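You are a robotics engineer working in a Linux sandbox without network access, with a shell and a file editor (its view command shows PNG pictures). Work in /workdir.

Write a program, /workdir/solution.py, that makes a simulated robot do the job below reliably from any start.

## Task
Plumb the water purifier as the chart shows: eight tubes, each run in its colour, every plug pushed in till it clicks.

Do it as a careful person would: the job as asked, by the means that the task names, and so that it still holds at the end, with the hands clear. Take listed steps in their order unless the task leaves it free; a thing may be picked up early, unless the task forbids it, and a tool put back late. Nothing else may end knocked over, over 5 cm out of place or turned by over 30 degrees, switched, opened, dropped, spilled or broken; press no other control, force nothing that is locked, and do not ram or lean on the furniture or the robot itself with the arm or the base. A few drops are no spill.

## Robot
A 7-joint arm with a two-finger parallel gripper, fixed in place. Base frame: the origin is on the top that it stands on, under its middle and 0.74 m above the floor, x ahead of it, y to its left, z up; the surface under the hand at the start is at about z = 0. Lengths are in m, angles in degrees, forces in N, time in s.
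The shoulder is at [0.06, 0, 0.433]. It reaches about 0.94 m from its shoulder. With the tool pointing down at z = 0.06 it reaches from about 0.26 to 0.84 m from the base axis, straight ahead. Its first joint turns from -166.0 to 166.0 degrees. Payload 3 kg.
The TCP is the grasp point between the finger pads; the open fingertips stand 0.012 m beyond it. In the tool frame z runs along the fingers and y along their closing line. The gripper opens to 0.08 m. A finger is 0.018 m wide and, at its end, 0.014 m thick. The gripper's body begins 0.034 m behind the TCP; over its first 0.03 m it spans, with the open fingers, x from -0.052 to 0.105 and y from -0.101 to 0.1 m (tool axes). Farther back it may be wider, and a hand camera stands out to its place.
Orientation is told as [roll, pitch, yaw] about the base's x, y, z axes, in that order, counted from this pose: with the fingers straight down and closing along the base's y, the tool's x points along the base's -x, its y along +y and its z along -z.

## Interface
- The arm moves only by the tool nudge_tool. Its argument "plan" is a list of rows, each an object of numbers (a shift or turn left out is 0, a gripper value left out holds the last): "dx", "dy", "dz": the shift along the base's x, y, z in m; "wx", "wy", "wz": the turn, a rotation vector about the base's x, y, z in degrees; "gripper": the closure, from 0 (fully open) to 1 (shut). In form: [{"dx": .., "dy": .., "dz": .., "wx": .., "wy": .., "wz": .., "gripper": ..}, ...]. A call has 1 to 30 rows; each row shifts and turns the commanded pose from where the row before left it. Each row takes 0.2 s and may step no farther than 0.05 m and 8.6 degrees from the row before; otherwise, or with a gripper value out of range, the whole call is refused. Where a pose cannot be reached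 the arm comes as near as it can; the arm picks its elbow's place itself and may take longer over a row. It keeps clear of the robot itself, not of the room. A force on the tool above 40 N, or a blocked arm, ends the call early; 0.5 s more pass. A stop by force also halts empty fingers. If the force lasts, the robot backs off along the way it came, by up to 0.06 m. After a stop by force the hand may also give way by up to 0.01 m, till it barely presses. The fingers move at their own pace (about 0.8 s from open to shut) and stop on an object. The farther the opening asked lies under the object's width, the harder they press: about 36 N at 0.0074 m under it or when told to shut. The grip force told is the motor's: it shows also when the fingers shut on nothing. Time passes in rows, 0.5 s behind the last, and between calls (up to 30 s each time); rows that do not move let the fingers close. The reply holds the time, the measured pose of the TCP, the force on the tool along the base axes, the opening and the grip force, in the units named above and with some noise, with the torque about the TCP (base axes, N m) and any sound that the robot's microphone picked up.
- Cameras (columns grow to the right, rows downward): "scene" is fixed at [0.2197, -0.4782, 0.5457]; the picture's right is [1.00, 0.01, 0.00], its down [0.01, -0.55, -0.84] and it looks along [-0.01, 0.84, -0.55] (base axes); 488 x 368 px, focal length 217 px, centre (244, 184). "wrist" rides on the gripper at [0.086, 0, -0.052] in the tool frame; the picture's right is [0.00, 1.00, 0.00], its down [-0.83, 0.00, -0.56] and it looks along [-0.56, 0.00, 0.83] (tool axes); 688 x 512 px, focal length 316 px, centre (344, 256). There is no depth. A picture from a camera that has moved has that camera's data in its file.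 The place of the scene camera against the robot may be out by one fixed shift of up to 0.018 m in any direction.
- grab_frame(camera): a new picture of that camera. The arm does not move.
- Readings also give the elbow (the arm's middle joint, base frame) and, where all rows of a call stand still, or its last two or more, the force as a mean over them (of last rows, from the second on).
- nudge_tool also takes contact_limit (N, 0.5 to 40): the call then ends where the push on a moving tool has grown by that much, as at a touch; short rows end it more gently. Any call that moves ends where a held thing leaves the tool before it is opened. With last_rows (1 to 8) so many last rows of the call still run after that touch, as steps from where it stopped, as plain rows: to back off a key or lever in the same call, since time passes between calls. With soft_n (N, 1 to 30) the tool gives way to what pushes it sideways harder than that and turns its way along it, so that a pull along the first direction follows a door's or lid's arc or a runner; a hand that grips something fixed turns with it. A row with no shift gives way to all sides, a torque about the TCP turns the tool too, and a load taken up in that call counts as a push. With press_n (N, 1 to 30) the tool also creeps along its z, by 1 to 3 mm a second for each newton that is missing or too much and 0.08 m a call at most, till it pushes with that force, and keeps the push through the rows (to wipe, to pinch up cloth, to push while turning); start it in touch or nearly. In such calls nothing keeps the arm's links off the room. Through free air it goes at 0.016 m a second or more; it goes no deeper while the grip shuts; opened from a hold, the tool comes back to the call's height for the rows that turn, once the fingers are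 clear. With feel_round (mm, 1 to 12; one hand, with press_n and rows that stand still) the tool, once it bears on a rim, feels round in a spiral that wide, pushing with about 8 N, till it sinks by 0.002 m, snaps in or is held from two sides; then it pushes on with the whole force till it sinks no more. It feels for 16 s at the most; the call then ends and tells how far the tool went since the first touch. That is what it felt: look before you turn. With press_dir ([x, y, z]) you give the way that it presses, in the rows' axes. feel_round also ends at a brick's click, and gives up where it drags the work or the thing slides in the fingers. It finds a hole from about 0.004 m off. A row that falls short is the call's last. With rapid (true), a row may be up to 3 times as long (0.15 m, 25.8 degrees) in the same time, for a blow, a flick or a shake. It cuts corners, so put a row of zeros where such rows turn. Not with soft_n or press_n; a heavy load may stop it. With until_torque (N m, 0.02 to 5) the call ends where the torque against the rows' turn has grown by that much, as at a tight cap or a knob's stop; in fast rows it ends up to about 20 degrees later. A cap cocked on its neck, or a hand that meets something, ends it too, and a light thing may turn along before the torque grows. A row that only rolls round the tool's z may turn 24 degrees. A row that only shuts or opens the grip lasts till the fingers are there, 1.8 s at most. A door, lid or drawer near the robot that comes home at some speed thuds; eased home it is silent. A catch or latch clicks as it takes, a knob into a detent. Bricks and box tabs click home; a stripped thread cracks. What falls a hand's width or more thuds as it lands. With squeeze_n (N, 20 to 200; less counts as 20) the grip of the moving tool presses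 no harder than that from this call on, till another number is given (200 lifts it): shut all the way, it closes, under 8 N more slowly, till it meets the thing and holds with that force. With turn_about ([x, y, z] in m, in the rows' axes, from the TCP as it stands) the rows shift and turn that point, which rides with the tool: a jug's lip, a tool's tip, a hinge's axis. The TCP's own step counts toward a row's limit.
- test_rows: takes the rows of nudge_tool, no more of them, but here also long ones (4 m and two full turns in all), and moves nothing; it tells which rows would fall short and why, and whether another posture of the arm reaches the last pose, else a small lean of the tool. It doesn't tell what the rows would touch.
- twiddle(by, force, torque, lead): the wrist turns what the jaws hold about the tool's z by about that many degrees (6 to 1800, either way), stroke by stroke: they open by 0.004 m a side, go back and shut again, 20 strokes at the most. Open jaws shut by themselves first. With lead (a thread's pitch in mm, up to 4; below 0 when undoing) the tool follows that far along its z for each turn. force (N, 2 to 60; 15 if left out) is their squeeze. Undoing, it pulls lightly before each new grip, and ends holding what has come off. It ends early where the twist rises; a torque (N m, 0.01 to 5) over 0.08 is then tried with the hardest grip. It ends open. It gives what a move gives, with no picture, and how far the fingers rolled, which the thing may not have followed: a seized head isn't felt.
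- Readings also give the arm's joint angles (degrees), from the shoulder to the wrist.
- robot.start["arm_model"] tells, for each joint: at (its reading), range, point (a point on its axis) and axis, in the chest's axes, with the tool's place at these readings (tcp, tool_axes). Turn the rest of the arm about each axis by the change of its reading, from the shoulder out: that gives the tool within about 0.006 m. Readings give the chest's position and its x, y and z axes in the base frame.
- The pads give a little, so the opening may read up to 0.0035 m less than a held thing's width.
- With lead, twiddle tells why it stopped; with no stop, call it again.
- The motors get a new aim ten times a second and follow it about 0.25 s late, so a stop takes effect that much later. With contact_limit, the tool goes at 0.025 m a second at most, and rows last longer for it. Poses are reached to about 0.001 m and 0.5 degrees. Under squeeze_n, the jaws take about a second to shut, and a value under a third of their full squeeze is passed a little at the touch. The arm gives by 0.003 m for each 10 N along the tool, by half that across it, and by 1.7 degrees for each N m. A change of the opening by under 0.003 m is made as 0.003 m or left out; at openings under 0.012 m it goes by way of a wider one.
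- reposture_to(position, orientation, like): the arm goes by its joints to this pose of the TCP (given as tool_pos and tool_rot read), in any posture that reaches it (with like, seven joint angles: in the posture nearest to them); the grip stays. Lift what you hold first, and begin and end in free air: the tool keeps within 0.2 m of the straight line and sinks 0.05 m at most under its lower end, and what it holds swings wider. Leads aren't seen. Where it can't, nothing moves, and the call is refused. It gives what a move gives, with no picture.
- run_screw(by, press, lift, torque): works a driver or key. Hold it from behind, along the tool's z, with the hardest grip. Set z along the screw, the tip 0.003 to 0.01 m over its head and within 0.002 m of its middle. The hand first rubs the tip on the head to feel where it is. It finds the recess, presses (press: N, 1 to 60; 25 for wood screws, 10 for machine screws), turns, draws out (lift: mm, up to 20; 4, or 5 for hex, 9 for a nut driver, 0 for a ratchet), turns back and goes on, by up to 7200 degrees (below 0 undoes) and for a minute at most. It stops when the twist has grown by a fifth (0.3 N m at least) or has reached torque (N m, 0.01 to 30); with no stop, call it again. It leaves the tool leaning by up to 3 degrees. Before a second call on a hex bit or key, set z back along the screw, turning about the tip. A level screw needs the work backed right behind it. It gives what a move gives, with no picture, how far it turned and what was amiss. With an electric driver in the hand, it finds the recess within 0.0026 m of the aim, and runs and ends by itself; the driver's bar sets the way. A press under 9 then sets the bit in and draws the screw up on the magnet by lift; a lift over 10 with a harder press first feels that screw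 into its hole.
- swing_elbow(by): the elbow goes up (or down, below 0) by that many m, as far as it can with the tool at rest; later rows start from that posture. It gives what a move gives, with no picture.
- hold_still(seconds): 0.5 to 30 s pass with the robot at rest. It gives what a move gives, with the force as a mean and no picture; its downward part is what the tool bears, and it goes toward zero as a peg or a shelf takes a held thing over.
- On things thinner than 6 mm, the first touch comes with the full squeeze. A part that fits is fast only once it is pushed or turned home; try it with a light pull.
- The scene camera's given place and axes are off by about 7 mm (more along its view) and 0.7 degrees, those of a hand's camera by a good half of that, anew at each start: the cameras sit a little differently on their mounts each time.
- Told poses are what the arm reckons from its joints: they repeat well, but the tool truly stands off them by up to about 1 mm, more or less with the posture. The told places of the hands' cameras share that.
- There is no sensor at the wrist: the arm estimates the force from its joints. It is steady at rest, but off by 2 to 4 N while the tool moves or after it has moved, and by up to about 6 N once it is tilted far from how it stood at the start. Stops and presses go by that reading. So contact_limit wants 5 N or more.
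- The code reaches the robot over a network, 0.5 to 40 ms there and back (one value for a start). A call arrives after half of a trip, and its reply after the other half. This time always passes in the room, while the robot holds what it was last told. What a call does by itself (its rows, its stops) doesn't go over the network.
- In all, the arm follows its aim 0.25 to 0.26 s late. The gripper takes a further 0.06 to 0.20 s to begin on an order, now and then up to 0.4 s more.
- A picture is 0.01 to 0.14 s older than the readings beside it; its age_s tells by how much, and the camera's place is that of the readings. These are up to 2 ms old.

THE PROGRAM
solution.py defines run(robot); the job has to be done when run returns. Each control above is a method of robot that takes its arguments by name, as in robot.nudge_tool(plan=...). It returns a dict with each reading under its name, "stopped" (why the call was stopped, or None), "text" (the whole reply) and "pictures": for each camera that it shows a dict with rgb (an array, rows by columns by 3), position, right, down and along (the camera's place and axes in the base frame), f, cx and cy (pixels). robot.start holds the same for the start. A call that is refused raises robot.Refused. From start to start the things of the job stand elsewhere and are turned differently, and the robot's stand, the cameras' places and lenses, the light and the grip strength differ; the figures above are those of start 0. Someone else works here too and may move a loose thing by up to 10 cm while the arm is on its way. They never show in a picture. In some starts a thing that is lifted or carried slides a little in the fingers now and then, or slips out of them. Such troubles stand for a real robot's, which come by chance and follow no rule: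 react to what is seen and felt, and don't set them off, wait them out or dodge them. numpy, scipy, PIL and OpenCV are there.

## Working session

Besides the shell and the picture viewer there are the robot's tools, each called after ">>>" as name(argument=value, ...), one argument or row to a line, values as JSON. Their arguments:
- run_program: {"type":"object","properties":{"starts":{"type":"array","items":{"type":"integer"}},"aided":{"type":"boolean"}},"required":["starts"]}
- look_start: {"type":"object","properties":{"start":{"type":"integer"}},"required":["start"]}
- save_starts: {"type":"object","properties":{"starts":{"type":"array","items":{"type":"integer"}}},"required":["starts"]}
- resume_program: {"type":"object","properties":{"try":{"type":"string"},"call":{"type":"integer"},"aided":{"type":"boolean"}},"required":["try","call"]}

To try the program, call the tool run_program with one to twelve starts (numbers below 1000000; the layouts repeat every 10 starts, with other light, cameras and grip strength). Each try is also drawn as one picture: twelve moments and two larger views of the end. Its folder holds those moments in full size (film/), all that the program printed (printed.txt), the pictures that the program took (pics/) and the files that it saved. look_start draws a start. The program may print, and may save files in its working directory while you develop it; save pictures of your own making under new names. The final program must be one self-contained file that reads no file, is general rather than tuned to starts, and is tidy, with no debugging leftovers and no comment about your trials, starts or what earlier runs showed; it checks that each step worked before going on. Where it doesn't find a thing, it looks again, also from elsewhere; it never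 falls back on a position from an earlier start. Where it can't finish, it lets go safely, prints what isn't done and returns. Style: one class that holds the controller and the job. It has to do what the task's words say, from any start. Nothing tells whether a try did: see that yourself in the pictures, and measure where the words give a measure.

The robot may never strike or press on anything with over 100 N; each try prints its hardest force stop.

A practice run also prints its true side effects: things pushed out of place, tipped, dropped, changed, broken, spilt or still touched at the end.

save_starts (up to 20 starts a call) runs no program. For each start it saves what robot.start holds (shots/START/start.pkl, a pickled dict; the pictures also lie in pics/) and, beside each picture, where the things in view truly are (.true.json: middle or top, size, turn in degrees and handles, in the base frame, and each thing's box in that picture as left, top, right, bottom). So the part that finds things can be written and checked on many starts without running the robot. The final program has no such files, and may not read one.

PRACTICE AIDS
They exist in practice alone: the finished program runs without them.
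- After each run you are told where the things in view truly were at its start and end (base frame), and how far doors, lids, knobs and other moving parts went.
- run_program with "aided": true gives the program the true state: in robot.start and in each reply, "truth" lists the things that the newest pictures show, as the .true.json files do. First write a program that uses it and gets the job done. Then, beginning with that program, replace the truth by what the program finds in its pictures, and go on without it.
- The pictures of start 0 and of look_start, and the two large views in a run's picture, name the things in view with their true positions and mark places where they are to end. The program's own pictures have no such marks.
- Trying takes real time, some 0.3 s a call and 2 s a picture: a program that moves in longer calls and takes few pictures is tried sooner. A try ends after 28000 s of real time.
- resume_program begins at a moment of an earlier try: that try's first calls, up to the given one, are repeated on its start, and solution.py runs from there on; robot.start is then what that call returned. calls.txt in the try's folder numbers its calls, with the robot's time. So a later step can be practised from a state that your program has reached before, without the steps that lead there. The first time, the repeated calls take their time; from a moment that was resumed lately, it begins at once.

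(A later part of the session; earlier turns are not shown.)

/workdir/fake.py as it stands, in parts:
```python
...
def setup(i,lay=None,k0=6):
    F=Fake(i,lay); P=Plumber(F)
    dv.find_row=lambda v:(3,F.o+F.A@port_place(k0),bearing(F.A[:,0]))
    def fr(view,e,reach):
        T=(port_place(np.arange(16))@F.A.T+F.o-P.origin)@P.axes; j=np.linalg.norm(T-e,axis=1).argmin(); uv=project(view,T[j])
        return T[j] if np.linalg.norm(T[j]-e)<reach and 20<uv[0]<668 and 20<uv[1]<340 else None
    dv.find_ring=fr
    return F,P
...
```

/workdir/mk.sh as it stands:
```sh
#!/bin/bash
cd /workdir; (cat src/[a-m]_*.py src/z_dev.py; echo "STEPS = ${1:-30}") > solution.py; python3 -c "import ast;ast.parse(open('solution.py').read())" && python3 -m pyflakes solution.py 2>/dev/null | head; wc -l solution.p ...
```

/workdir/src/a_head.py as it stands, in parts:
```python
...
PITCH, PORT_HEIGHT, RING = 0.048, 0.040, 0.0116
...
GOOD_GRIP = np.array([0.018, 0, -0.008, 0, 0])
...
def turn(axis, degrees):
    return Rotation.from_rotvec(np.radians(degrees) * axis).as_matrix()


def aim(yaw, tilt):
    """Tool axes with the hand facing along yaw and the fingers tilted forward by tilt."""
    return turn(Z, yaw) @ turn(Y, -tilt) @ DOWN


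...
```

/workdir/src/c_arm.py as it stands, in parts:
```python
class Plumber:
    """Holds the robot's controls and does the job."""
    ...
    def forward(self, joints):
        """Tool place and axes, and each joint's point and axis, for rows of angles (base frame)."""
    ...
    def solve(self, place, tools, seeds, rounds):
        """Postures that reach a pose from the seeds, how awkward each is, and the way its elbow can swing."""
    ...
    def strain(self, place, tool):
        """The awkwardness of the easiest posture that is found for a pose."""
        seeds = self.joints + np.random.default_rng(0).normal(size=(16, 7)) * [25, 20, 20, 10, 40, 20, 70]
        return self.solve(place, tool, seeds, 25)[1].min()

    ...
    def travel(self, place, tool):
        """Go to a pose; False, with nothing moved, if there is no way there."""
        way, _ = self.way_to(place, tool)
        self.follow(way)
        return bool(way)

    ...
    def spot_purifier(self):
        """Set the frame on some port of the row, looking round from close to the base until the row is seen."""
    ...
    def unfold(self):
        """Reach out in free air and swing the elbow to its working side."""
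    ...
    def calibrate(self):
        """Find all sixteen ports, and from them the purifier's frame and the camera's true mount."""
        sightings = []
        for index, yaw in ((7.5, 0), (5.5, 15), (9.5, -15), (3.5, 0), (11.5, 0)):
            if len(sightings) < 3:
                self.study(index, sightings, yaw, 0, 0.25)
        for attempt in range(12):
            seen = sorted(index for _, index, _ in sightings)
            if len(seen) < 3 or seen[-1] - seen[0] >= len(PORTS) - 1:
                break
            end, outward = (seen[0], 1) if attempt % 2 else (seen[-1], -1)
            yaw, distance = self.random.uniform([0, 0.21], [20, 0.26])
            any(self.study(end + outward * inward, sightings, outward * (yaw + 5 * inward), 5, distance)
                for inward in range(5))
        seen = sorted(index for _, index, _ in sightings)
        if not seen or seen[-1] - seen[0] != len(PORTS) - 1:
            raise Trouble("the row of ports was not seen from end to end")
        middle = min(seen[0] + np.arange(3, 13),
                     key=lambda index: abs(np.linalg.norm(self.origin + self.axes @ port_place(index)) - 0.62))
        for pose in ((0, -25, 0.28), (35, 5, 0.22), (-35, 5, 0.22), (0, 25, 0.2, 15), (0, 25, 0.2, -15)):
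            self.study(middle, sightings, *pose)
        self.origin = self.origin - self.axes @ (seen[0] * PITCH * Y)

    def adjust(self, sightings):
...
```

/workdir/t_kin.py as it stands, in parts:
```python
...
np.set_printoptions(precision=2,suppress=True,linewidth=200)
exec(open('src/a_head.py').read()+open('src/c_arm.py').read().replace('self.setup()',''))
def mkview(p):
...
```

```bash
cd /workdir && python - <<'E'
def sub(f,a,b,n=1):
    s=open('src/'+f).read(); assert s.count(a)>=1,(f,a); open('src/'+f,'w').write(s.replace(a,b,n))
sub('c_arm.py','''        self.origin = self.origin - self.axes @ (seen[0] * PITCH * Y)
''','''        self.origin, self.trail = self.origin - self.axes @ (seen[0] * PITCH * Y), []
''')
E
cat > t17.py <<'E'
from fake import *
Plumber.note=lambda s,*a:0
for i in map(int,sys.argv[1:]):
  F,P=setup(i,None,6); P.spot_purifier(); P.unfold(); P.calibrate(); print('layout',i)
  for y1 in (-.36,.36):
    P.travel(np.r_[-.11,y1,.21],aim(0,-22))
    for x in (-.07,-.29):
        print(y1,x,*['%4.1f'%min(99,P.strain(np.r_[x-.018,y,.0155],aim(0,22))) for y in np.arange(-.5,.51,.05)])
E
python t17.py 1 9 0 2 5
```

```text
layout 1
-0.36 -0.07  0.0  0.1  0.7  5.7  9.3  3.2  1.1  0.7  0.6  0.4  0.4  0.9  1.2  0.5  1.2  1.0  0.5  0.1  0.4 99.0 99.0
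-0.36 -0.29  2.7 10.4 99.0 99.0 99.0 99.0 30.3 20.9 22.4 23.8 20.8 17.2 22.4 21.5 20.4 19.2 22.8 13.5  5.4  5.0 99.0
0.36 -0.07  0.0  0.2  1.0  5.4  9.6  3.0  1.3  0.6  0.2  0.2  0.3  0.5  0.7  0.5  0.1  0.1  0.0  0.0  0.1 99.0 99.0
0.36 -0.29 18.6 99.0 99.0 99.0 99.0 99.0 30.2 21.0 22.4 23.1 18.5 23.4 22.7 21.3 20.1 19.9 12.7  5.9  1.2  1.4 99.0
layout 9
-0.36 -0.07  0.0  0.0  0.0  0.0  0.0  0.0  0.6  5.2 11.0 10.6  3.6  0.6  0.4  0.3  0.7  0.7  1.6  0.2  0.1  0.1  0.0
-0.36 -0.29  0.0  0.0  0.0  0.0  0.5  2.5 11.2 99.0 99.0 99.0 30.4 23.1 24.4 25.5 19.9 17.2 22.7 21.6 20.2 20.1 13.8
0.36 -0.07  0.1  0.1  0.1  0.0  0.0  0.1  0.6  4.9  9.5  3.0  1.1  0.6  0.2  0.1  0.3  1.3  1.3  0.2  0.1  0.1  0.0
0.36 -0.29  0.8  0.9  1.1  2.0  6.0 10.1 99.0 99.0 99.0 99.0 31.7 23.1 22.2 25.5 19.7 17.2 15.1 10.9  7.5  4.7  2.2
layout 0
-0.36 -0.07  0.1  0.6  2.1  2.9  0.9  0.2  0.0  0.0  0.0  0.0  0.0  0.0  0.0  0.0  0.0  0.1  0.4  3.1 99.0 99.0 99.0
-0.36 -0.29 11.3 99.0 99.0 23.2 19.5  5.9  0.6  0.3  0.8  0.2  0.0  0.0  0.0  0.0  0.0  0.0  0.0  0.0  4.3 99.0 99.0
0.36 -0.07  0.0  0.5  1.9  2.9  0.9  0.2  0.0  0.0  0.0  0.0  0.0  0.0  0.0  0.0  0.0  0.0  0.0  0.2 99.0 99.0 99.0
0.36 -0.29 99.0 99.0 99.0 23.5 21.0  6.9  0.6  0.2  0.2  0.1  0.0  0.0  0.0  0.0  0.0  0.0  0.0  0.0  2.7 99.0 99.0
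layout 2
-0.36 -0.07  2.0 99.0 99.0  6.3  0.6  0.1  0.0  0.0  0.0  0.0  0.0  0.0  0.0  0.0  0.0  0.3  1.2 99.0 99.0 99.0 99.0
-0.36 -0.29 34.2 23.1 22.7 20.9  5.7  1.4  1.2  1.8  0.9  0.1  0.1  0.0  0.0  0.0  0.0  0.0  0.0  7.4 99.0 99.0 99.0
0.36 -0.07  2.0 99.0 99.0  6.3  0.6  0.1  0.0  0.0  0.0  0.0  0.0  0.0  0.0  0.0  0.0  0.3  1.2 99.0 99.0 99.0 99.0
0.36 -0.29 34.2 23.1 22.7 20.9  5.7  1.4  1.2  1.8  0.9  0.1  0.1  0.0  0.0  0.0  0.0  0.0  0.0  7.4 99.0 99.0 99.0
layout 5
-0.36 -0.07 99.0 99.0 99.0  0.1  0.0  0.0  0.0  0.0  0.0  0.0  0.0  0.0  0.0  0.0  0.1  0.4  1.3  3.3  1.3  0.8  0.8
-0.36 -0.29 99.0 99.0  0.2  0.0  0.0  0.0  0.0  0.0  0.0  0.0  0.0  0.0  0.0  0.0  0.1  0.6  2.4 18.6 99.0 99.0 99.0
0.36 -0.07 99.0 99.0 99.0  0.3  0.2  0.0  0.0  0.0  0.0  0.0  0.0  0.0  0.0  0.0  0.1  0.4  1.3  3.3  1.2  0.8  0.7
0.36 -0.29 99.0 99.0  1.2  0.2  0.0  0.0  0.0  0.0  0.0  0.0  0.0  0.0  0.0  0.0  0.1  0.6  2.5 99.0 99.0 99.0 99.0
```

```bash
cd /workdir && cat > t17.py <<'E'
from fake import *
Plumber.note=lambda s,*a:0
for i in map(int,sys.argv[1:]):
  F,P=setup(i,None,6); P.spot_purifier(); P.unfold(); P.calibrate(); print('layout',i)
  seeds=np.random.default_rng(0).uniform(*P.arm.limits,size=(300,7)); seeds[:,1]=abs(seeds[:,1]); seeds[:,3]=120; seeds[:,4]*=.3; seeds[:,2]*=.5;seeds[:,5]=60
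  for x,yaw in ((-.29,0),(-.29,30),(-.33,60),(-.36,90),(-.33,-90)):
    for y in (0,.1,.2,.3,.4):
        q,a,_=P.solve(np.r_[x,y,.0075]-turn(Z,yaw)@GOOD_GRIP[:3],aim(yaw,22),seeds,40); k=a.argmin()
        print(x,yaw,y,round(a[k],1),q[k].round().astype(int),P.forward(q[k][None])[2][0,3].round(2))
E
python t17.py 1
```

```text
layout 1
-0.29 0 0 0.5 [ 106   41  -19  143 -102   10 -166] [0.01 0.27 0.62]
-0.29 0 0.1 0.9 [  95   42   -9  133  -76   17 -196] [0.05 0.27 0.61]
-0.29 0 0.2 3.2 [118  52 -25 124 -12  12 113] [-0.05  0.28  0.57]
-0.29 0 0.3 0.7 [113  59 -23 103  -5  24 105] [-0.03  0.3   0.53]
-0.29 0 0.4 0.2 [112  74 -28  73   8  40  96] [-0.03  0.31  0.45]
-0.29 30 0 0.6 [ 105   41  -15  143 -141   16 -154] [0.01 0.26 0.62]
-0.29 30 0.1 0.6 [ 102   44  -17  130 -119    9 -181] [0.02 0.28 0.6 ]
-0.29 30 0.2 8.5 [119  54 -31 128 -39  -6 110] [-0.05  0.28  0.56]
-0.29 30 0.3 0.5 [104  56 -18 109 -36   9 101] [0.01 0.3  0.55]
-0.29 30 0.4 0.3 [112  69 -25  87   7  20  67] [-0.03  0.31  0.48]
-0.33 60 0 1.4 [  83   38    6  149 -153   29 -180] [0.08 0.26 0.63]
-0.33 60 0.1 0.9 [  90   42   -2  132 -145   16 -186] [0.06 0.27 0.61]
-0.33 60 0.2 1.9 [  97   49  -11  115 -129    4 -200] [0.04 0.29 0.58]
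-0.33 60 0.3 1.9 [ 84  54   1 106 -89   9 112] [0.09 0.3  0.55]
-0.33 60 0.4 0.6 [113  67 -21  92  29   7  19] [-0.04  0.31  0.48]
-0.36 90 0 4.7 [  16   61   40  154 -157   44  105] [0.34 0.14 0.53]
-0.36 90 0.1 3.3 [  31   58   40  139 -144   34  106] [0.29 0.2  0.54]
-0.36 90 0.2 1.2 [ 111   50  -12  115  151    6 -135] [-0.03  0.28  0.57]
-0.36 90 0.3 1.7 [113  58 -12 103 106   4 -87] [-0.05  0.29  0.53]
-0.36 90 0.4 0.5 [112  67 -17  89  66   9 -46] [-0.04  0.31  0.49]
-0.33 -90 0 0.8 [  99   39   -7  144   16   20 -193] [0.03 0.26 0.63]
-0.33 -90 0.1 0.7 [ 104   45  -12  126   18   33 -194] [0.01 0.28 0.6 ]
-0.33 -90 0.2 0.5 [ 107   54  -17  105   21   47 -194] [-0.    0.3   0.55]
-0.33 -90 0.3 0.3 [ 108   69  -25   76   28   64 -194] [-0.01  0.32  0.47]
-0.33 -90 0.4 inf [105  92 -46  35  48  85 119] [0.04 0.32 0.37]
```

```bash
cd /workdir && timeout 300 python t16.py 9 && ./mk.sh 45
```

```text
layout 9
-0.4 park st0.008 to [-0.29 -0.39] top0.38 sh1 n28 c22 t0.2/1 | bring 0/0.38 n34 c15 t1
-0.28 park st0.008 to [-0.29 -0.47] top0.38 sh1 n30 c51 t0.2/1 | bring 0/0.38 n27 c25 t1
-0.14 park st0.008 to [-0.29 -0.47] top0.38 sh1 n31 c15 t0.2/1 | bring 0/0.38 n41 c14 t1
0.1 park st0.008 to [-0.29  0.51] top0.38 sh1 n32 c13 t0.2/1 | bring 0/0.38 n28 c25 t1
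0.35 park st0.008 to [-0.29 -0.39] top0.38 sh1 n45 c6 t0.2/2 | bring 20/0.38 n37 c9 t2
1596 solution.py
```

>>> run_program(
  starts=[80,81,82,83,84,85,86,87,88,89],
)

```text
start 80: the program ran to its end; ended at 2927 s after 1916 calls; force stops 0; side effects: none; picture: runs/030_start80/film.png
truly, at the start (base frame, m): red tube middle [0.541, 0.308, 0.004]; stem plug middle [0.6, 0.201, 0.008], turned -163.0 degrees; stem plug middle [0.554, 0.186, 0.008], turned -163.0 degrees; yellow tube middle [0.618, 0.4, 0.004]; stem plug middle [0.727, 0.342, 0.008], turned -129.0 degrees; stem plug middle [0.696, 0.305, 0.008], turned -129.0 degrees; yellow tube middle [0.499, 0.188, 0.004]; stem plug middle [0.581, 0.098, 0.008], turned -149.0 degrees; stem plug middle [0.54, 0.073, 0.008], turned -149.0 degrees; yellow tube middle [0.371, 0.117, 0.007]; stem plug middle [0.413, 0.003, 0.008], turned -171.0 degrees; stem plug middle [0.364, -0.007, 0.007], turned -173.0 degrees; black tube middle [0.392, 0.143, 0.005]; stem plug middle [0.486, 0.065, 0.007], turned -140.0 degrees; stem plug middle [0.457, 0.042, 0.008], turned -136.0 degrees; blue tube middle [0.689, 0.357, 0.012]
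truly, at the end (base frame, m): stem plug middle [0.552, -0.005, 0.04], turned -136.0 degrees; black tube middle [0.453, 0.059, 0.026]; stem plug middle [0.484, -0.073, 0.04], turned 45.0 degrees; stem plug middle [0.585, 0.028, 0.04], turned 45.0 degrees; blue tube middle [0.371, -0.029, 0.027]; stem plug middle [0.517, -0.04, 0.04], turned -134.0 degrees; stem plug middle [0.382, -0.175, 0.04], turned -136.0 degrees; blue tube middle [0.284, -0.111, 0.022]; stem plug middle [0.416, -0.141, 0.04], turned -135.0 degrees; stem plug middle [0.314, -0.243, 0.04], turned -135.0 degrees; blue tube middle [0.317, -0.077, 0.024]; stem plug middle [0.45, -0.108, 0.04], turned -135.0 degrees; stem plug middle [0.348, -0.209, 0.04], turned -135.0 degrees
END 16 2927.3 231

start 81: the program ran to its end; ended at 2592 s after 1707 calls; force stops 1, the hardest at 40 N; side effects: none; picture: runs/030_start81/film.png
truly, at the start (base frame, m): red tube middle [0.232, 0.42, 0.004]; stem plug middle [0.33, 0.487, 0.008], turned -67.0 degrees; stem plug middle [0.344, 0.466, 0.008], turned -59.0 degrees; yellow tube middle [0.199, 0.514, 0.011]; stem plug middle [0.221, 0.629, 0.008], turned 176.0 degrees; stem plug middle [0.263, 0.614, 0.016], turned 141.0 degrees; yellow tube middle [0.183, 0.346, 0.006]; stem plug middle [0.286, 0.405, 0.008], turned 124.0 degrees; stem plug middle [0.3, 0.324, 0.01], turned 76.0 degrees; yellow tube middle [0.133, 0.214, 0.004]; stem plug middle [0.248, 0.253, 0.008], turned -82.0 degrees; stem plug middle [0.255, 0.211, 0.008], turned -82.0 degrees; black tube middle [0.195, 0.268, 0.005]; stem plug middle [0.317, 0.289, 0.008], turned -96.0 degrees; stem plug middle [0.312, 0.241, 0.008], turned -95.0 degrees; blue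 tube middle [0.165, 0.589, 0.006]
truly, at the end (base frame, m): red tube middle [0.276, 0.623, 0.026]; stem plug middle [0.394, 0.574, 0.04], turned 90.0 degrees; stem plug middle [0.394, 0.67, 0.04], turned 90.0 degrees; yellow tube middle [0.284, 0.527, 0.026]; stem plug middle [0.394, 0.43, 0.04], turned 90.0 degrees; stem plug middle [0.394, 0.622, 0.04], turned 90.0 degrees; yellow tube middle [0.279, 0.455, 0.025]; stem plug middle [0.394, 0.382, 0.04], turned 90.0 degrees; stem plug middle [0.394, 0.526, 0.04], turned 90.0 degrees; yellow tube middle [0.284, 0.38, 0.023]; stem plug middle [0.394, 0.478, 0.04], turned -89.0 degrees; stem plug middle [0.394, 0.286, 0.04], turned -90.0 degrees; black tube middle [0.279, 0.256, 0.023]; stem plug middle [0.394, 0.334, 0.04], turned -90.0 degrees; stem plug middle [0.394, 0.19, 0.04], turned -90.0 degrees; blue tube middle [0.284, 0.142, 0.025]
END 16 2592.5 287

start 82: the program ran to its end; ended at 3046 s after 2116 calls; force stops 0; side effects: none; picture: runs/030_start82/film.png
truly, at the start (base frame, m): red tube middle [0.59, 0.333, 0.004]; stem plug middle [0.657, 0.23, 0.008], turned -159.0 degrees; stem plug middle [0.612, 0.212, 0.008], turned -158.0 degrees; yellow tube middle [0.568, 0.47, 0.004]; stem plug middle [0.652, 0.386, 0.014], turned -145.0 degrees; stem plug middle [0.639, 0.372, 0.008], turned -135.0 degrees; yellow tube middle [0.463, 0.294, 0.006]; stem plug middle [0.571, 0.251, 0.011], turned 75.0 degrees; stem plug middle [0.558, 0.222, 0.008], turned 47.0 degrees; yellow tube middle [0.324, 0.2, 0.004]; stem plug middle [0.397, 0.102, 0.008], turned -155.0 degrees; stem plug middle [0.354, 0.081, 0.008], turned -155.0 degrees; black tube middle [0.449, 0.199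, 0.004]; stem plug middle [0.526, 0.104, 0.008], turned -154.0 degrees; stem plug middle [0.483, 0.082, 0.008], turned -151.0 degrees; blue tube middle [0.664, 0.428, 0.004]
truly, at the end (base frame, m): red tube middle [0.525, 0.598, 0.005]; stem plug middle [0.531, 0.469, 0.008], turned 17.0 degrees; stem plug middle [0.624, 0.512, 0.009], turned 36.0 degrees; yellow tube middle [0.402, 0.484, 0.006]; yellow tube middle [0.54, 0.21, 0.028]; stem plug middle [0.687, 0.201, 0.04], turned 46.0 degrees; yellow tube middle [0.65, 0.259, 0.064]; stem plug middle [0.618, 0.135, 0.04], turned -135.0 degrees; black tube middle [0.453, 0.13, 0.023]
END 12 3046.0 362

start 83: the program ran to its end; ended at 2057 s after 1524 calls; force stops 0; side effects: none; picture: runs/030_start83/film.png
truly, at the start (base frame, m): red tube middle [0.419, 0.211, 0.004]; stem plug middle [0.527, 0.153, 0.008], turned -129.0 degrees; stem plug middle [0.497, 0.116, 0.008], turned -129.0 degrees; yellow tube middle [0.567, 0.271, 0.009]; stem plug middle [0.688, 0.269, 0.007], turned -97.0 degrees; stem plug middle [0.686, 0.254, 0.008], turned -90.0 degrees; yellow tube middle [0.409, 0.114, 0.004]; stem plug middle [0.507, 0.041, 0.008], turned -138.0 degrees; stem plug middle [0.472, 0.009, 0.008], turned -138.0 degrees; yellow tube middle [0.272, -0.01, 0.004]; stem plug middle [0.362, -0.094, 0.008], turned -144.0 degrees; stem plug middle [0.323, -0.122, 0.008], turned -144.0 degrees; black tube middle [0.339, 0.034, 0.004]; stem plug middle [0.446, -0.025, 0.008], turned -130.0 degrees; stem plug middle [0.415, -0.062, 0.008], turned -130.0 degrees; blue tube middle [0.557, 0.287, 0.009]
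truly, at the end (base frame, m): red tube middle [0.419, 0.211, 0.004]; yellow tube middle [0.567, 0.271, 0.009]; yellow tube middle [0.272, -0.01, 0.004]; stem plug middle [0.362, -0.094, 0.008], turned -144.0 degrees; stem plug middle [0.323, -0.122, 0.008], turned -144.0 degrees; stem plug middle [0.415, -0.062, 0.008], turned -130.0 degrees; blue tube middle [0.557, 0.287, 0.009]; blue tube middle [0.171, -0.194, 0.013]; stem plug middle [0.308, -0.158, 0.008], turned -91.0 degrees; blue tube middle [0.038, -0.245, 0.004]; stem plug middle [0.133, -0.331, 0.008], turned -145.0 degrees; stem plug middle [0.045, -0.373, 0.008], turned -165.0 degrees
END 1 2057.2 638

start 84: the program ran to its end; ended at 2009 s after 1409 calls; force stops 1, the hardest at 40 N; side effects: none; picture: runs/030_start84/film.png
truly, at the start (base frame, m): red tube middle [0.52, 0.312, 0.005]; stem plug middle [0.591, 0.213, 0.008], turned -155.0 degrees; stem plug middle [0.557, 0.198, 0.014], turned -151.0 degrees; yellow tube middle [0.583, 0.403, 0.004]; stem plug middle [0.703, 0.377, 0.008], turned -113.0 degrees; stem plug middle [0.684, 0.333, 0.008], turned -113.0 degrees; yellow tube middle [0.442, 0.206, 0.006]; stem plug middle [0.511, 0.112, 0.008], turned -155.0 degrees; stem plug middle [0.501, 0.098, 0.007], turned -142.0 degrees; yellow tube middle [0.348, 0.173, 0.004]; stem plug middle [0.425, 0.078, 0.008], turned -152.0 degrees; stem plug middle [0.383, 0.055, 0.008], turned -152.0 degrees; black tube middle [0.425, 0.104, 0.005]; stem plug middle [0.526, 0.031, 0.008], turned -144.0 degrees; stem plug middle [0.487, 0.003, 0.008], turned -144.0 degrees; blue tube middle [0.514, 0.211, 0.006]
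truly, at the end (base frame, m): stem plug middle [0.552, -0.005, 0.04], turned -136.0 degrees; black tube middle [0.446, 0.051, 0.023]; stem plug middle [0.484, -0.073, 0.04], turned -135.0 degrees; blue tube middle [0.373, -0.028, 0.026]; stem plug middle [0.382, -0.175, 0.04], turned 44.0 degrees; stem plug middle [0.517, -0.039, 0.04], turned 45.0 degrees; blue tube middle [0.284, -0.11, 0.022]; stem plug middle [0.416, -0.141, 0.04], turned -135.0 degrees; stem plug middle [0.314, -0.243, 0.04], turned -135.0 degrees; blue tube middle [0.317, -0.076, 0.024]; stem plug middle [0.45, -0.107, 0.04], turned -135.0 degrees; stem plug middle [0.348, -0.209, 0.04], turned -135.0 degrees
END 16 2009.5 143

start 85: the program ran to its end; ended at 2620 s after 2081 calls; force stops 0; side effects: ro blue tube is still touched; picture: runs/030_start85/film.png
truly, at the start (base frame, m): red tube middle [0.257, -0.044, 0.004]; stem plug middle [0.356, 0.027, 0.008], turned -66.0 degrees; stem plug middle [0.369, -0.002, 0.008], turned -57.0 degrees; yellow tube middle [0.205, 0.084, 0.004]; stem plug middle [0.248, 0.199, 0.008], turned -32.0 degrees; stem plug middle [0.289, 0.173, 0.008], turned -32.0 degrees; yellow tube middle [0.345, -0.022, 0.005]; stem plug middle [0.455, 0.033, 0.007], turned -75.0 degrees; stem plug middle [0.467, -0.014, 0.007], turned -74.0 degrees; yellow tube middle [0.445, -0.241, 0.004]; stem plug middle [0.533, -0.155, 0.008], turned -57.0 degrees; stem plug middle [0.559, -0.196, 0.008], turned -57.0 degrees; black tube middle [0.503, -0.178, 0.01]; stem plug middle [0.53, -0.06, 0.008], turned -29.0 degrees; stem plug middle [0.572, -0.083, 0.008], turned -28.0 degrees; blue tube middle [0.307, 0.004, 0.012]
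truly, at the end (base frame, m): stem plug middle [0.356, 0.027, 0.008], turned -66.0 degrees; yellow tube middle [0.205, 0.084, 0.004]; stem plug middle [0.248, 0.199, 0.008], turned -32.0 degrees; stem plug middle [0.289, 0.173, 0.008], turned -32.0 degrees; stem plug middle [0.455, 0.033, 0.008], turned -74.0 degrees; yellow tube middle [0.374, -0.374, 0.004]; stem plug middle [0.468, -0.286, 0.008], turned -34.0 degrees; black tube middle [0.245, -0.245, 0.006]; blue tube middle [0.644, -0.252, 0.029]; stem plug middle [0.775, -0.218, 0.04], turned -45.0 degrees; blue tube middle [0.677, -0.282, 0.022]; stem plug middle [0.809, -0.252, 0.04], turned -45.0 degrees; blue tube middle [0.599, -0.256, 0.021]; stem plug middle [0.6, -0.148, 0.008], turned 153.0 degrees
END 5 2620.2 246

start 86: the program ran to its end; ended at 2164 s after 1619 calls; force stops 0; side effects: none; picture: runs/030_start86/film.png
truly, at the start (base frame, m): red tube middle [0.483, 0.146, 0.005]; stem plug middle [0.596, 0.091, 0.007], turned -125.0 degrees; stem plug middle [0.563, 0.061, 0.007], turned -123.0 degrees; yellow tube middle [0.623, 0.329, 0.004]; stem plug middle [0.712, 0.245, 0.008], turned -144.0 degrees; stem plug middle [0.673, 0.217, 0.008], turned -144.0 degrees; yellow tube middle [0.352, 0.036, 0.006]; stem plug middle [0.465, 0.023, 0.012], turned 93.0 degrees; stem plug middle [0.466, -0.001, 0.01], turned 63.0 degrees; yellow tube middle [0.38, -0.145, 0.083]; stem plug middle [0.326, -0.069, 0.014], turned 40.0 degrees; stem plug middle [0.306, -0.083, 0.015], turned 63.0 degrees; black tube middle [0.297, -0.033, 0.007]; stem plug middle [0.414, -0.052, 0.008], turned 87.0 degrees; stem plug middle [0.404, -0.083, 0.01], turned 58.0 degrees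; blue tube middle [0.456, 0.233, 0.004]
truly, at the end (base frame, m): yellow tube middle [0.369, -0.144, 0.076]; stem plug middle [0.31, -0.069, 0.012], turned 41.0 degrees; stem plug middle [0.288, -0.087, 0.013], turned 69.0 degrees; black tube middle [0.59, 0.371, 0.006]; blue tube middle [0.168, -0.197, 0.013]; stem plug middle [0.303, -0.166, 0.008], turned -93.0 degrees; stem plug middle [0.243, -0.314, 0.04], turned -135.0 degrees; blue tube middle [0.06, -0.241, 0.006]; stem plug middle [0.166, -0.278, 0.008], turned 92.0 degrees; stem plug middle [0.155, -0.312, 0.011], turned 45.0 degrees
END 1 2163.8 259

start 87: the program ran to its end; ended at 2178 s after 1549 calls; force stops 2, the hardest at 40 N; side effects: none; picture: runs/030_start87/film.png
truly, at the start (base frame, m): red tube middle [0.494, 0.268, 0.004]; stem plug middle [0.6, 0.204, 0.008], turned -132.0 degrees; stem plug middle [0.566, 0.17, 0.008], turned -132.0 degrees; yellow tube middle [0.675, 0.353, 0.004]; stem plug middle [0.792, 0.317, 0.008], turned -118.0 degrees; stem plug middle [0.769, 0.275, 0.008], turned -118.0 degrees; yellow tube middle [0.486, 0.155, 0.004]; stem plug middle [0.59, 0.09, 0.008], turned -133.0 degrees; stem plug middle [0.558, 0.055, 0.008], turned -133.0 degrees; yellow tube middle [0.304, 0.058, 0.006]; stem plug middle [0.391, -0.023, 0.008], turned -144.0 degrees; stem plug middle [0.372, -0.044, 0.008], turned -136.0 degrees; black tube middle [0.363, 0.093, 0.007]; stem plug middle [0.484, 0.067, 0.007], turned -112.0 degrees; stem plug middle [0.464, 0.029, 0.007], turned -110.0 degrees; blue tube middle [0.557, 0.324, 0.004]
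truly, at the end (base frame, m): red tube middle [0.705, 0.315, 0.023]; stem plug middle [0.823, 0.266, 0.04], turned -136.0 degrees; stem plug middle [0.755, 0.198, 0.04], turned -135.0 degrees; yellow tube middle [0.642, 0.241, 0.025]; stem plug middle [0.789, 0.232, 0.04], turned -135.0 degrees; stem plug middle [0.653, 0.097, 0.04], turned -135.0 degrees; yellow tube middle [0.589, 0.194, 0.022]; stem plug middle [0.721, 0.164, 0.04], turned -135.0 degrees; stem plug middle [0.619, 0.063, 0.04], turned -135.0 degrees; yellow tube middle [0.542, 0.141, 0.026]; stem plug middle [0.552, -0.005, 0.04], turned 44.0 degrees; stem plug middle [0.687, 0.13, 0.04], turned 46.0 degrees; black tube middle [0.454, 0.059, 0.025]; stem plug middle [0.484, -0.073, 0.04], turned 45.0 degrees; stem plug middle [0.585, 0.029, 0.04], turned 45.0 degrees; blue tube middle [0.371, -0.03, 0.026]
END 16 2177.6 173

start 88: the program ran to its end; ended at 2858 s after 1999 calls; force stops 0; side effects: none; picture: runs/030_start88/film.png
truly, at the start (base frame, m): red tube middle [0.526, 0.355, 0.004]; stem plug middle [0.621, 0.276, 0.008], turned -140.0 degrees; stem plug middle [0.584, 0.248, 0.008], turned -141.0 degrees; yellow tube middle [0.538, 0.488, 0.004]; stem plug middle [0.65, 0.425, 0.008], turned -135.0 degrees; stem plug middle [0.569, 0.362, 0.008], turned -152.0 degrees; yellow tube middle [0.486, 0.263, 0.004]; stem plug middle [0.585, 0.191, 0.008], turned -137.0 degrees; stem plug middle [0.55, 0.158, 0.008], turned -137.0 degrees; yellow tube middle [0.347, 0.084, 0.004]; stem plug middle [0.445, 0.013, 0.008], turned -138.0 degrees; stem plug middle [0.413, -0.022, 0.008], turned -138.0 degrees; black tube middle [0.322, 0.174, 0.006]; stem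 plug middle [0.441, 0.147, 0.007], turned -115.0 degrees; stem plug middle [0.422, 0.102, 0.008], turned -115.0 degrees; blue tube middle [0.625, 0.435, 0.011]
truly, at the end (base frame, m): red tube middle [0.69, 0.364, 0.034]; stem plug middle [0.755, 0.269, 0.04], turned 45.0 degrees; stem plug middle [0.823, 0.337, 0.04], turned 45.0 degrees; yellow tube middle [0.588, 0.265, 0.022]; stem plug middle [0.721, 0.235, 0.04], turned -135.0 degrees; stem plug middle [0.619, 0.133, 0.04], turned -136.0 degrees; yellow tube middle [0.541, 0.212, 0.021]; stem plug middle [0.687, 0.201, 0.04], turned -135.0 degrees; stem plug middle [0.551, 0.067, 0.04], turned -135.0 degrees; yellow tube middle [0.659, 0.314, 0.039]; stem plug middle [0.653, 0.168, 0.04], turned 45.0 degrees; stem plug middle [0.789, 0.303, 0.04], turned -136.0 degrees; black tube middle [0.45, 0.125, 0.024]; stem plug middle [0.585, 0.099, 0.04], turned -135.0 degrees; stem plug middle [0.484, -0.002, 0.04], turned -135.0 degrees; blue tube middle [0.38, 0.032, 0.031]
END 16 2858.0 249

start 89: the program ran to its end; ended at 1913 s after 1304 calls; force stops 0; side effects: none; picture: runs/030_start89/film.png
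truly, at the start (base frame, m): red tube middle [0.227, 0.272, 0.004]; stem plug middle [0.349, 0.267, 0.008], turned -104.0 degrees; stem plug middle [0.338, 0.22, 0.008], turned -104.0 degrees; yellow tube middle [0.235, 0.516, 0.004]; stem plug middle [0.357, 0.526, 0.008], turned -97.0 degrees; stem plug middle [0.352, 0.478, 0.008], turned -97.0 degrees; yellow tube middle [0.218, 0.162, 0.004]; stem plug middle [0.339, 0.18, 0.008], turned -93.0 degrees; stem plug middle [0.337, 0.132, 0.008], turned -93.0 degrees; yellow tube middle [0.233, -0.023, 0.004]; stem plug middle [0.347, -0.066, 0.008], turned -100.0 degrees; black tube middle [0.23, 0.072, 0.004]; stem plug middle [0.352, 0.09, 0.008], turned -93.0 degrees; stem plug middle [0.349, 0.042, 0.008], turned -93.0 degrees; blue tube middle [0.229, 0.398, 0.004]; stem plug middle [0.349, 0.427, 0.008], turned -88.0 degrees
truly, at the end (base frame, m): black tube middle [0.279, 0.06, 0.022]; stem plug middle [0.394, -0.01, 0.04], turned -90.0 degrees; blue tube middle [0.283, -0.059, 0.023]; stem plug middle [0.394, 0.038, 0.04], turned -89.0 degrees; stem plug middle [0.394, -0.154, 0.04], turned -90.0 degrees; blue tube middle [0.279, -0.132, 0.023]; stem plug middle [0.394, -0.058, 0.04], turned -90.0 degrees; stem plug middle [0.394, -0.202, 0.04], turned -90.0 degrees; blue tube middle [0.286, -0.154, 0.022]; stem plug middle [0.394, -0.106, 0.04], turned -89.0 degrees; stem plug middle [0.394, -0.25, 0.04], turned -90.0 degrees
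END 16 1912.8 117
```

```bash
cd /workdir && python lg.py '030_start8[356]' 0:20 x | cut -c1-170
```

```text
##### 030_start83 steps 45 refused 0
39 blu-15 |T no way was found to move the tube
""84 blu-15 @-62,-377,8,23° H S20,-7,1 e no(-0.3,11.1,-9.9) OK
151 blu=12 @-53,-245,9,33° |T the port is out of reach |retrace
182 blu=12 @-53,-244,8,34° |T the port is out of reach |retrace
213 blu=12 MOVE -54,-242,8,35° st44 g0.7 to -60,-220 20 0.1 1
246 blu=12 @-72,-205,10,43° |T the port is out of reach
276 blu=12 @-72,-205,10,44° |T the port is out of reach |retrace
311 blu=12 PARK blu -143,-208,9,-14° st8 g0.5 to -70,-445 0.3 0.38 1
361 blu=12 MOVE -74,-216,8,47° st44 g0.8 to -60,-220 20 0.1 1
396 blu=12 MOVE -71,-204,9,44° st44 g0.8 to -60,-220 20 0.1 1
431 blu=12 MOVE -69,-206,8,44° st44 g0.8 to -60,-220 20 0.1 1
"497 blu=12 MOVE -71,-203,8,45° st44 g0.8 to -60,-220 20 0.1 1
"563 blu=12 MOVE -70,-205,9,44° st44 g0.8 to -60,-220 20 0.1 1
598 blu=12 MOVE -70,-205,8,44° st44 g0.8 to -60,-220 20 0.1 1
633 blu=12 MOVE -70,-205,9,44° st44 g0.8 to -60,-220 20 0.1 1
668 blu=12 MOVE -70,-205,8,45° st44 g0.8 to -60,-220 20 0.1 1

##### 030_start85 steps 45 refused 148
blu-15 108 blu=12 c4 MOVE -141,-231,9,66° st8 g0.3 to -90,-220 20 0 1
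blu=12 201 blu-11 PARK blu -64,-285,9,16° st71 g1.5 to -270,-310 0.5 0.34 1
blu-11 blu=14 392 blu-13 PARK bla -68,-28,9,17° st8 g0.2 to -270,55 0.6 0.38 1
448 blu-13 c11 PARK yel -143,-145,8,-13° st8 g0.1 to -270,-150 0.6 0.38 1
502 blu-13 @-291,-259,12,49° g1.69/30/25 H S25,-4,10 S26,-3,10 e no(-5.8,10.4,-8.6) OK
592 blu=9 l0.59 MOVE -32,-299,26,-33° st152 g3.2 to -90,-114 20 0.1 1
636 blu=9 MOVE -58,-225,8,-6° st161 g2.5 to -90,-114 20 0.1 1
679 blu=9 MOVE -71,-207,10,7° st152 g2.4 to -90,-114 20 0.1 1
720 blu=9 c0 l0 MOVE -108,-178,1,25° st125 g1.9 to -90,-114 20 0.1 1
763 blu=9 MOVE -66,-251,8,-16° st152 g2.3 to -90,-114 20 0.1 1
808 blu=9 MOVE -68,-234,9,-3° st143 g2.2 to -90,-114 20 0.1 1
850 blu=9 MOVE -97,-171,8,26° st143 g2.2 to -90,-114 20 0.1 1
892 blu=9 MOVE -75,-218,9,4° st143 g2.2 to -90,-114 20 0.1 1
935 blu=9 MOVE -70,-230,8,-3° st143 g2.3 to -90,-114 20 0.1 1
977 blu=9 MOVE -77,-210,8,7° st143 g2.2 to -90,-114 20 0.1 1
1021 blu=9 MOVE -76,-213,8,4° st143 g2.2 to -90,-114 20 0.1 1

##### 030_start86 steps 45 refused 0
37 blu-15 PARK blu -103,-237,8,-42° st44 g1.0 to -70,-425 0.2 0.36 1
88 blu-15 c12 PARK blu -82,-470,8,-42° st8 g0.5 to -70,-425 0.2 0.38 1
137 blu-12 PARK bla -92,-67,11,73° st125 g2.3 to -70,420 0.4 0.28 1
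197 blu-12 @-81,-327,9,5° |T the port is out of reach |retrace
227 blu-12 @-81,-326,8,5° |T the port is out of reach |retrace
258 blu-12 PARK blu -80,-326,9,9° st8 g0.4 to -70,-115 0.2 0.38 1
307 blu-15 @-102,-213,8,-29° Hr-8 S19,-8,1 e no(-1.2,10.3,-11.9) OK
373 blu=12 @-53,-245,8,33° |T the port is out of reach |retrace
404 blu=12 @-53,-245,7,32° |T the port is out of reach |retrace
434 blu=12 MOVE -54,-243,7,32° st44 g0.7 to -60,-220 20 0.1 1
467 blu=12 @-67,-208,7,43° |T the port is out of reach |retrace
498 blu=12 @-68,-207,8,44° |T the port is out of reach |retrace
530 blu=12 MOVE -68,-207,8,45° st44 g0.8 to -60,-230 20 0.2 1
564 blu=12 MOVE -69,-214,7,42° st44 g0.8 to -60,-230 20 0.2 1
599 blu=12 MOVE -67,-218,7,40° st44 g0.8 to -60,-230 20 0.2 1
631 blu=12 MOVE -67,-215,8,42° st44 g0.7 to -60,-230 20 0.2 1
665 blu=12 MOVE -68,-216,8,42° st44 g0.8 to -60,-230 20 0.2 1
698 blu=12 MOVE -67,-215,8,42° st44 g0.8 to -60,-230 20 0.2 1
731 blu=12 MOVE -69,-214,7,43° st44 g0.7 to -60,-230 20 0.2 1
764 blu=12 MOVE -68,-215,7,42° st44 g0.8 to -60,-230 20 0.2 1
```

```bash
cd /workdir && python lg.py '030_start82' 0:45 x | cut -c1-150; python mo.py - 030_start85 392 592 636 1021 030_start82 900 1300
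```

```text
##### 030_start82 steps 45 refused 2
53 blu-15 PARK blu -77,-193,7,26° st44 g0.8 to -290,195 0.9 0.36 1
113 blu-15 PARK blu -169,-234,8,-12° st53 g1.2 to -70,-215 0 0.35 1
164 blu-15 PARK blu -77,-243,9,-21° st134 g2.1 to -70,-215 0 0.31 1
216 blu-15 n14 @-292,193,8,8° g1.04/0/22 H S20,-8,0 e OK
294 blu=12 @-23,-267,8,18° L S20,-8,3 e no(-0.5,12.3,-10.1) OK
343 blu-14 PARK yel -158,-152,7,-19° st8 g0.2 to -290,-100 0.6 0.38 1
400 blu-14 PARK blu -137,217,11,-112° st71 g1.3 to -70,-150 0.1 0.34 1 |retrace
467 blu-14 @-59,-141,8,24° H S19,-7,4 e no(-2.1,11.2,-10.3) OK
blu=11 585 blu-13 PARK yel -162,255,8,0° st107 g1.7 to -290,180 0.6 0.32 1
blu-13 blu=9 bla-10 bla=7 867 yel-8 PARK red -64,134,8,-21° st8 g0.2 to -270,270 0.5 0.38 1
919 yel-8 PARK yel -116,107,8,8° st134 g2.1 to -70,245 0.1 0.31 1
961 yel-8 @-74,217,9,7° H S20,-8,2 e no(-0.1,12.1,-8.7) OK
yel=4 yel-6 1148 yel=3 MOVE -158,-1,11,-100° st62 g1.2 to -90,212 20 0 1 |retrace
1199 yel=3 c6 l0.66 MOVE -104,321,9,12° st8 g0.2 to -90,212 20 0 1
1235 yel=3 c0 l0 MOVE -34,-32,38,-22° st188 g6.5 to -90,212 20 0 1 |T carrying was stopped (stopped in row 2: the force on the t
1270 yel=3 c0 l0 MOVE -25,-30,47,-13° st53 g8.9 to -90,212 20 0 1 |T carrying was stopped (stopped in row 1: the force on the t
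1301 yel=3 c0 l0 MOVE -25,-29,37,-12° st71 g5.4 to -90,212 20 0 1 |T carrying was stopped (stopped in row 1: the force on the t
1335 yel=3 c0 l0 MOVE -211,325,3,96° st62 g1.5 to -90,212 20 0 1
1372 yel=3 c0 l0 MOVE -29,-28,46,-11° st107 g7.8 to -90,212 20 0 1 |T carrying was stopped (stopped in row 2: the force on the t
1404 yel=3 c0 l0 MOVE -154,253,3,-23° st98 g1.9 to -90,212 20 0 1
1442 yel=3 c0 l0 MOVE -34,-26,56,-10° st107 g5.2 to -90,212 20 0 1 |open again 8
1478 yel=8 MOVE -63,128,10,8° st8 g0.6 to -120,48 -20 0.3 1
1512 yel=8 @-105,48,9,-26° L S16,-14,6 |T the plug does not sit well in the hand
1558 yel=8 MOVE -92,-27,10,-38° st8 g3.5 to -90,38 -40 1.5 1
1592 yel=8 @-83,42,9,-17° g0.55/0/17 L S17,-3,-12 |T the plug does not sit well in the hand
yel=8 1687 yel=3 c0 l0 MOVE -193,284,3,15° st44 g1.5 to -90,212 20 0 1
1720 yel=3 c0 l0 MOVE -205,333,3,82° st44 g1.0 to -90,212 20 0 1 |T the fingers closed to 0.0 m
1749 yel=3 c0 l0 MOVE -34,-27,43,-14° st53 g6.1 to -90,212 20 0 1 |T carrying was stopped (stopped in row 2: the force on the t
1780 yel=3 c0 l0 MOVE -204,329,3,84° st62 g1.7 to -90,212 20 0 1
1820 yel=3 c0 l0 MOVE -174,267,3,-9° st98 g1.7 to -90,212 20 0 1
1856 yel=3 c0 l0 MOVE -40,-28,36,-17° st98 g6.8 to -90,212 20 0 1 |T carrying was stopped (stopped in row 2: the force on the t
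1887 yel=3 c0 l0 MOVE -25,-29,35,-11° st98 g7.8 to -90,212 20 0 1 |T carrying was stopped (stopped in row 2: the force on the t
1919 yel=3 c0 l0 MOVE -31,-29,35,-13° st71 g4.0 to -90,212 20 0 1 |T carrying was stopped (stopped in row 1: the force on the t
1950 yel=3 c0 l0 PARK red -270,276,8,10° st71 g1.2 to -70,310 0 0.25 1
1997 yel=3 c0 l0 MOVE -228,329,3,81° st53 g1.3 to -150,172 20 0.5 1
yel=3 2085 yel-5 PARK red -70,317,9,8° st8 g0.5 to -270,345 0.5 0.38 0.5
```

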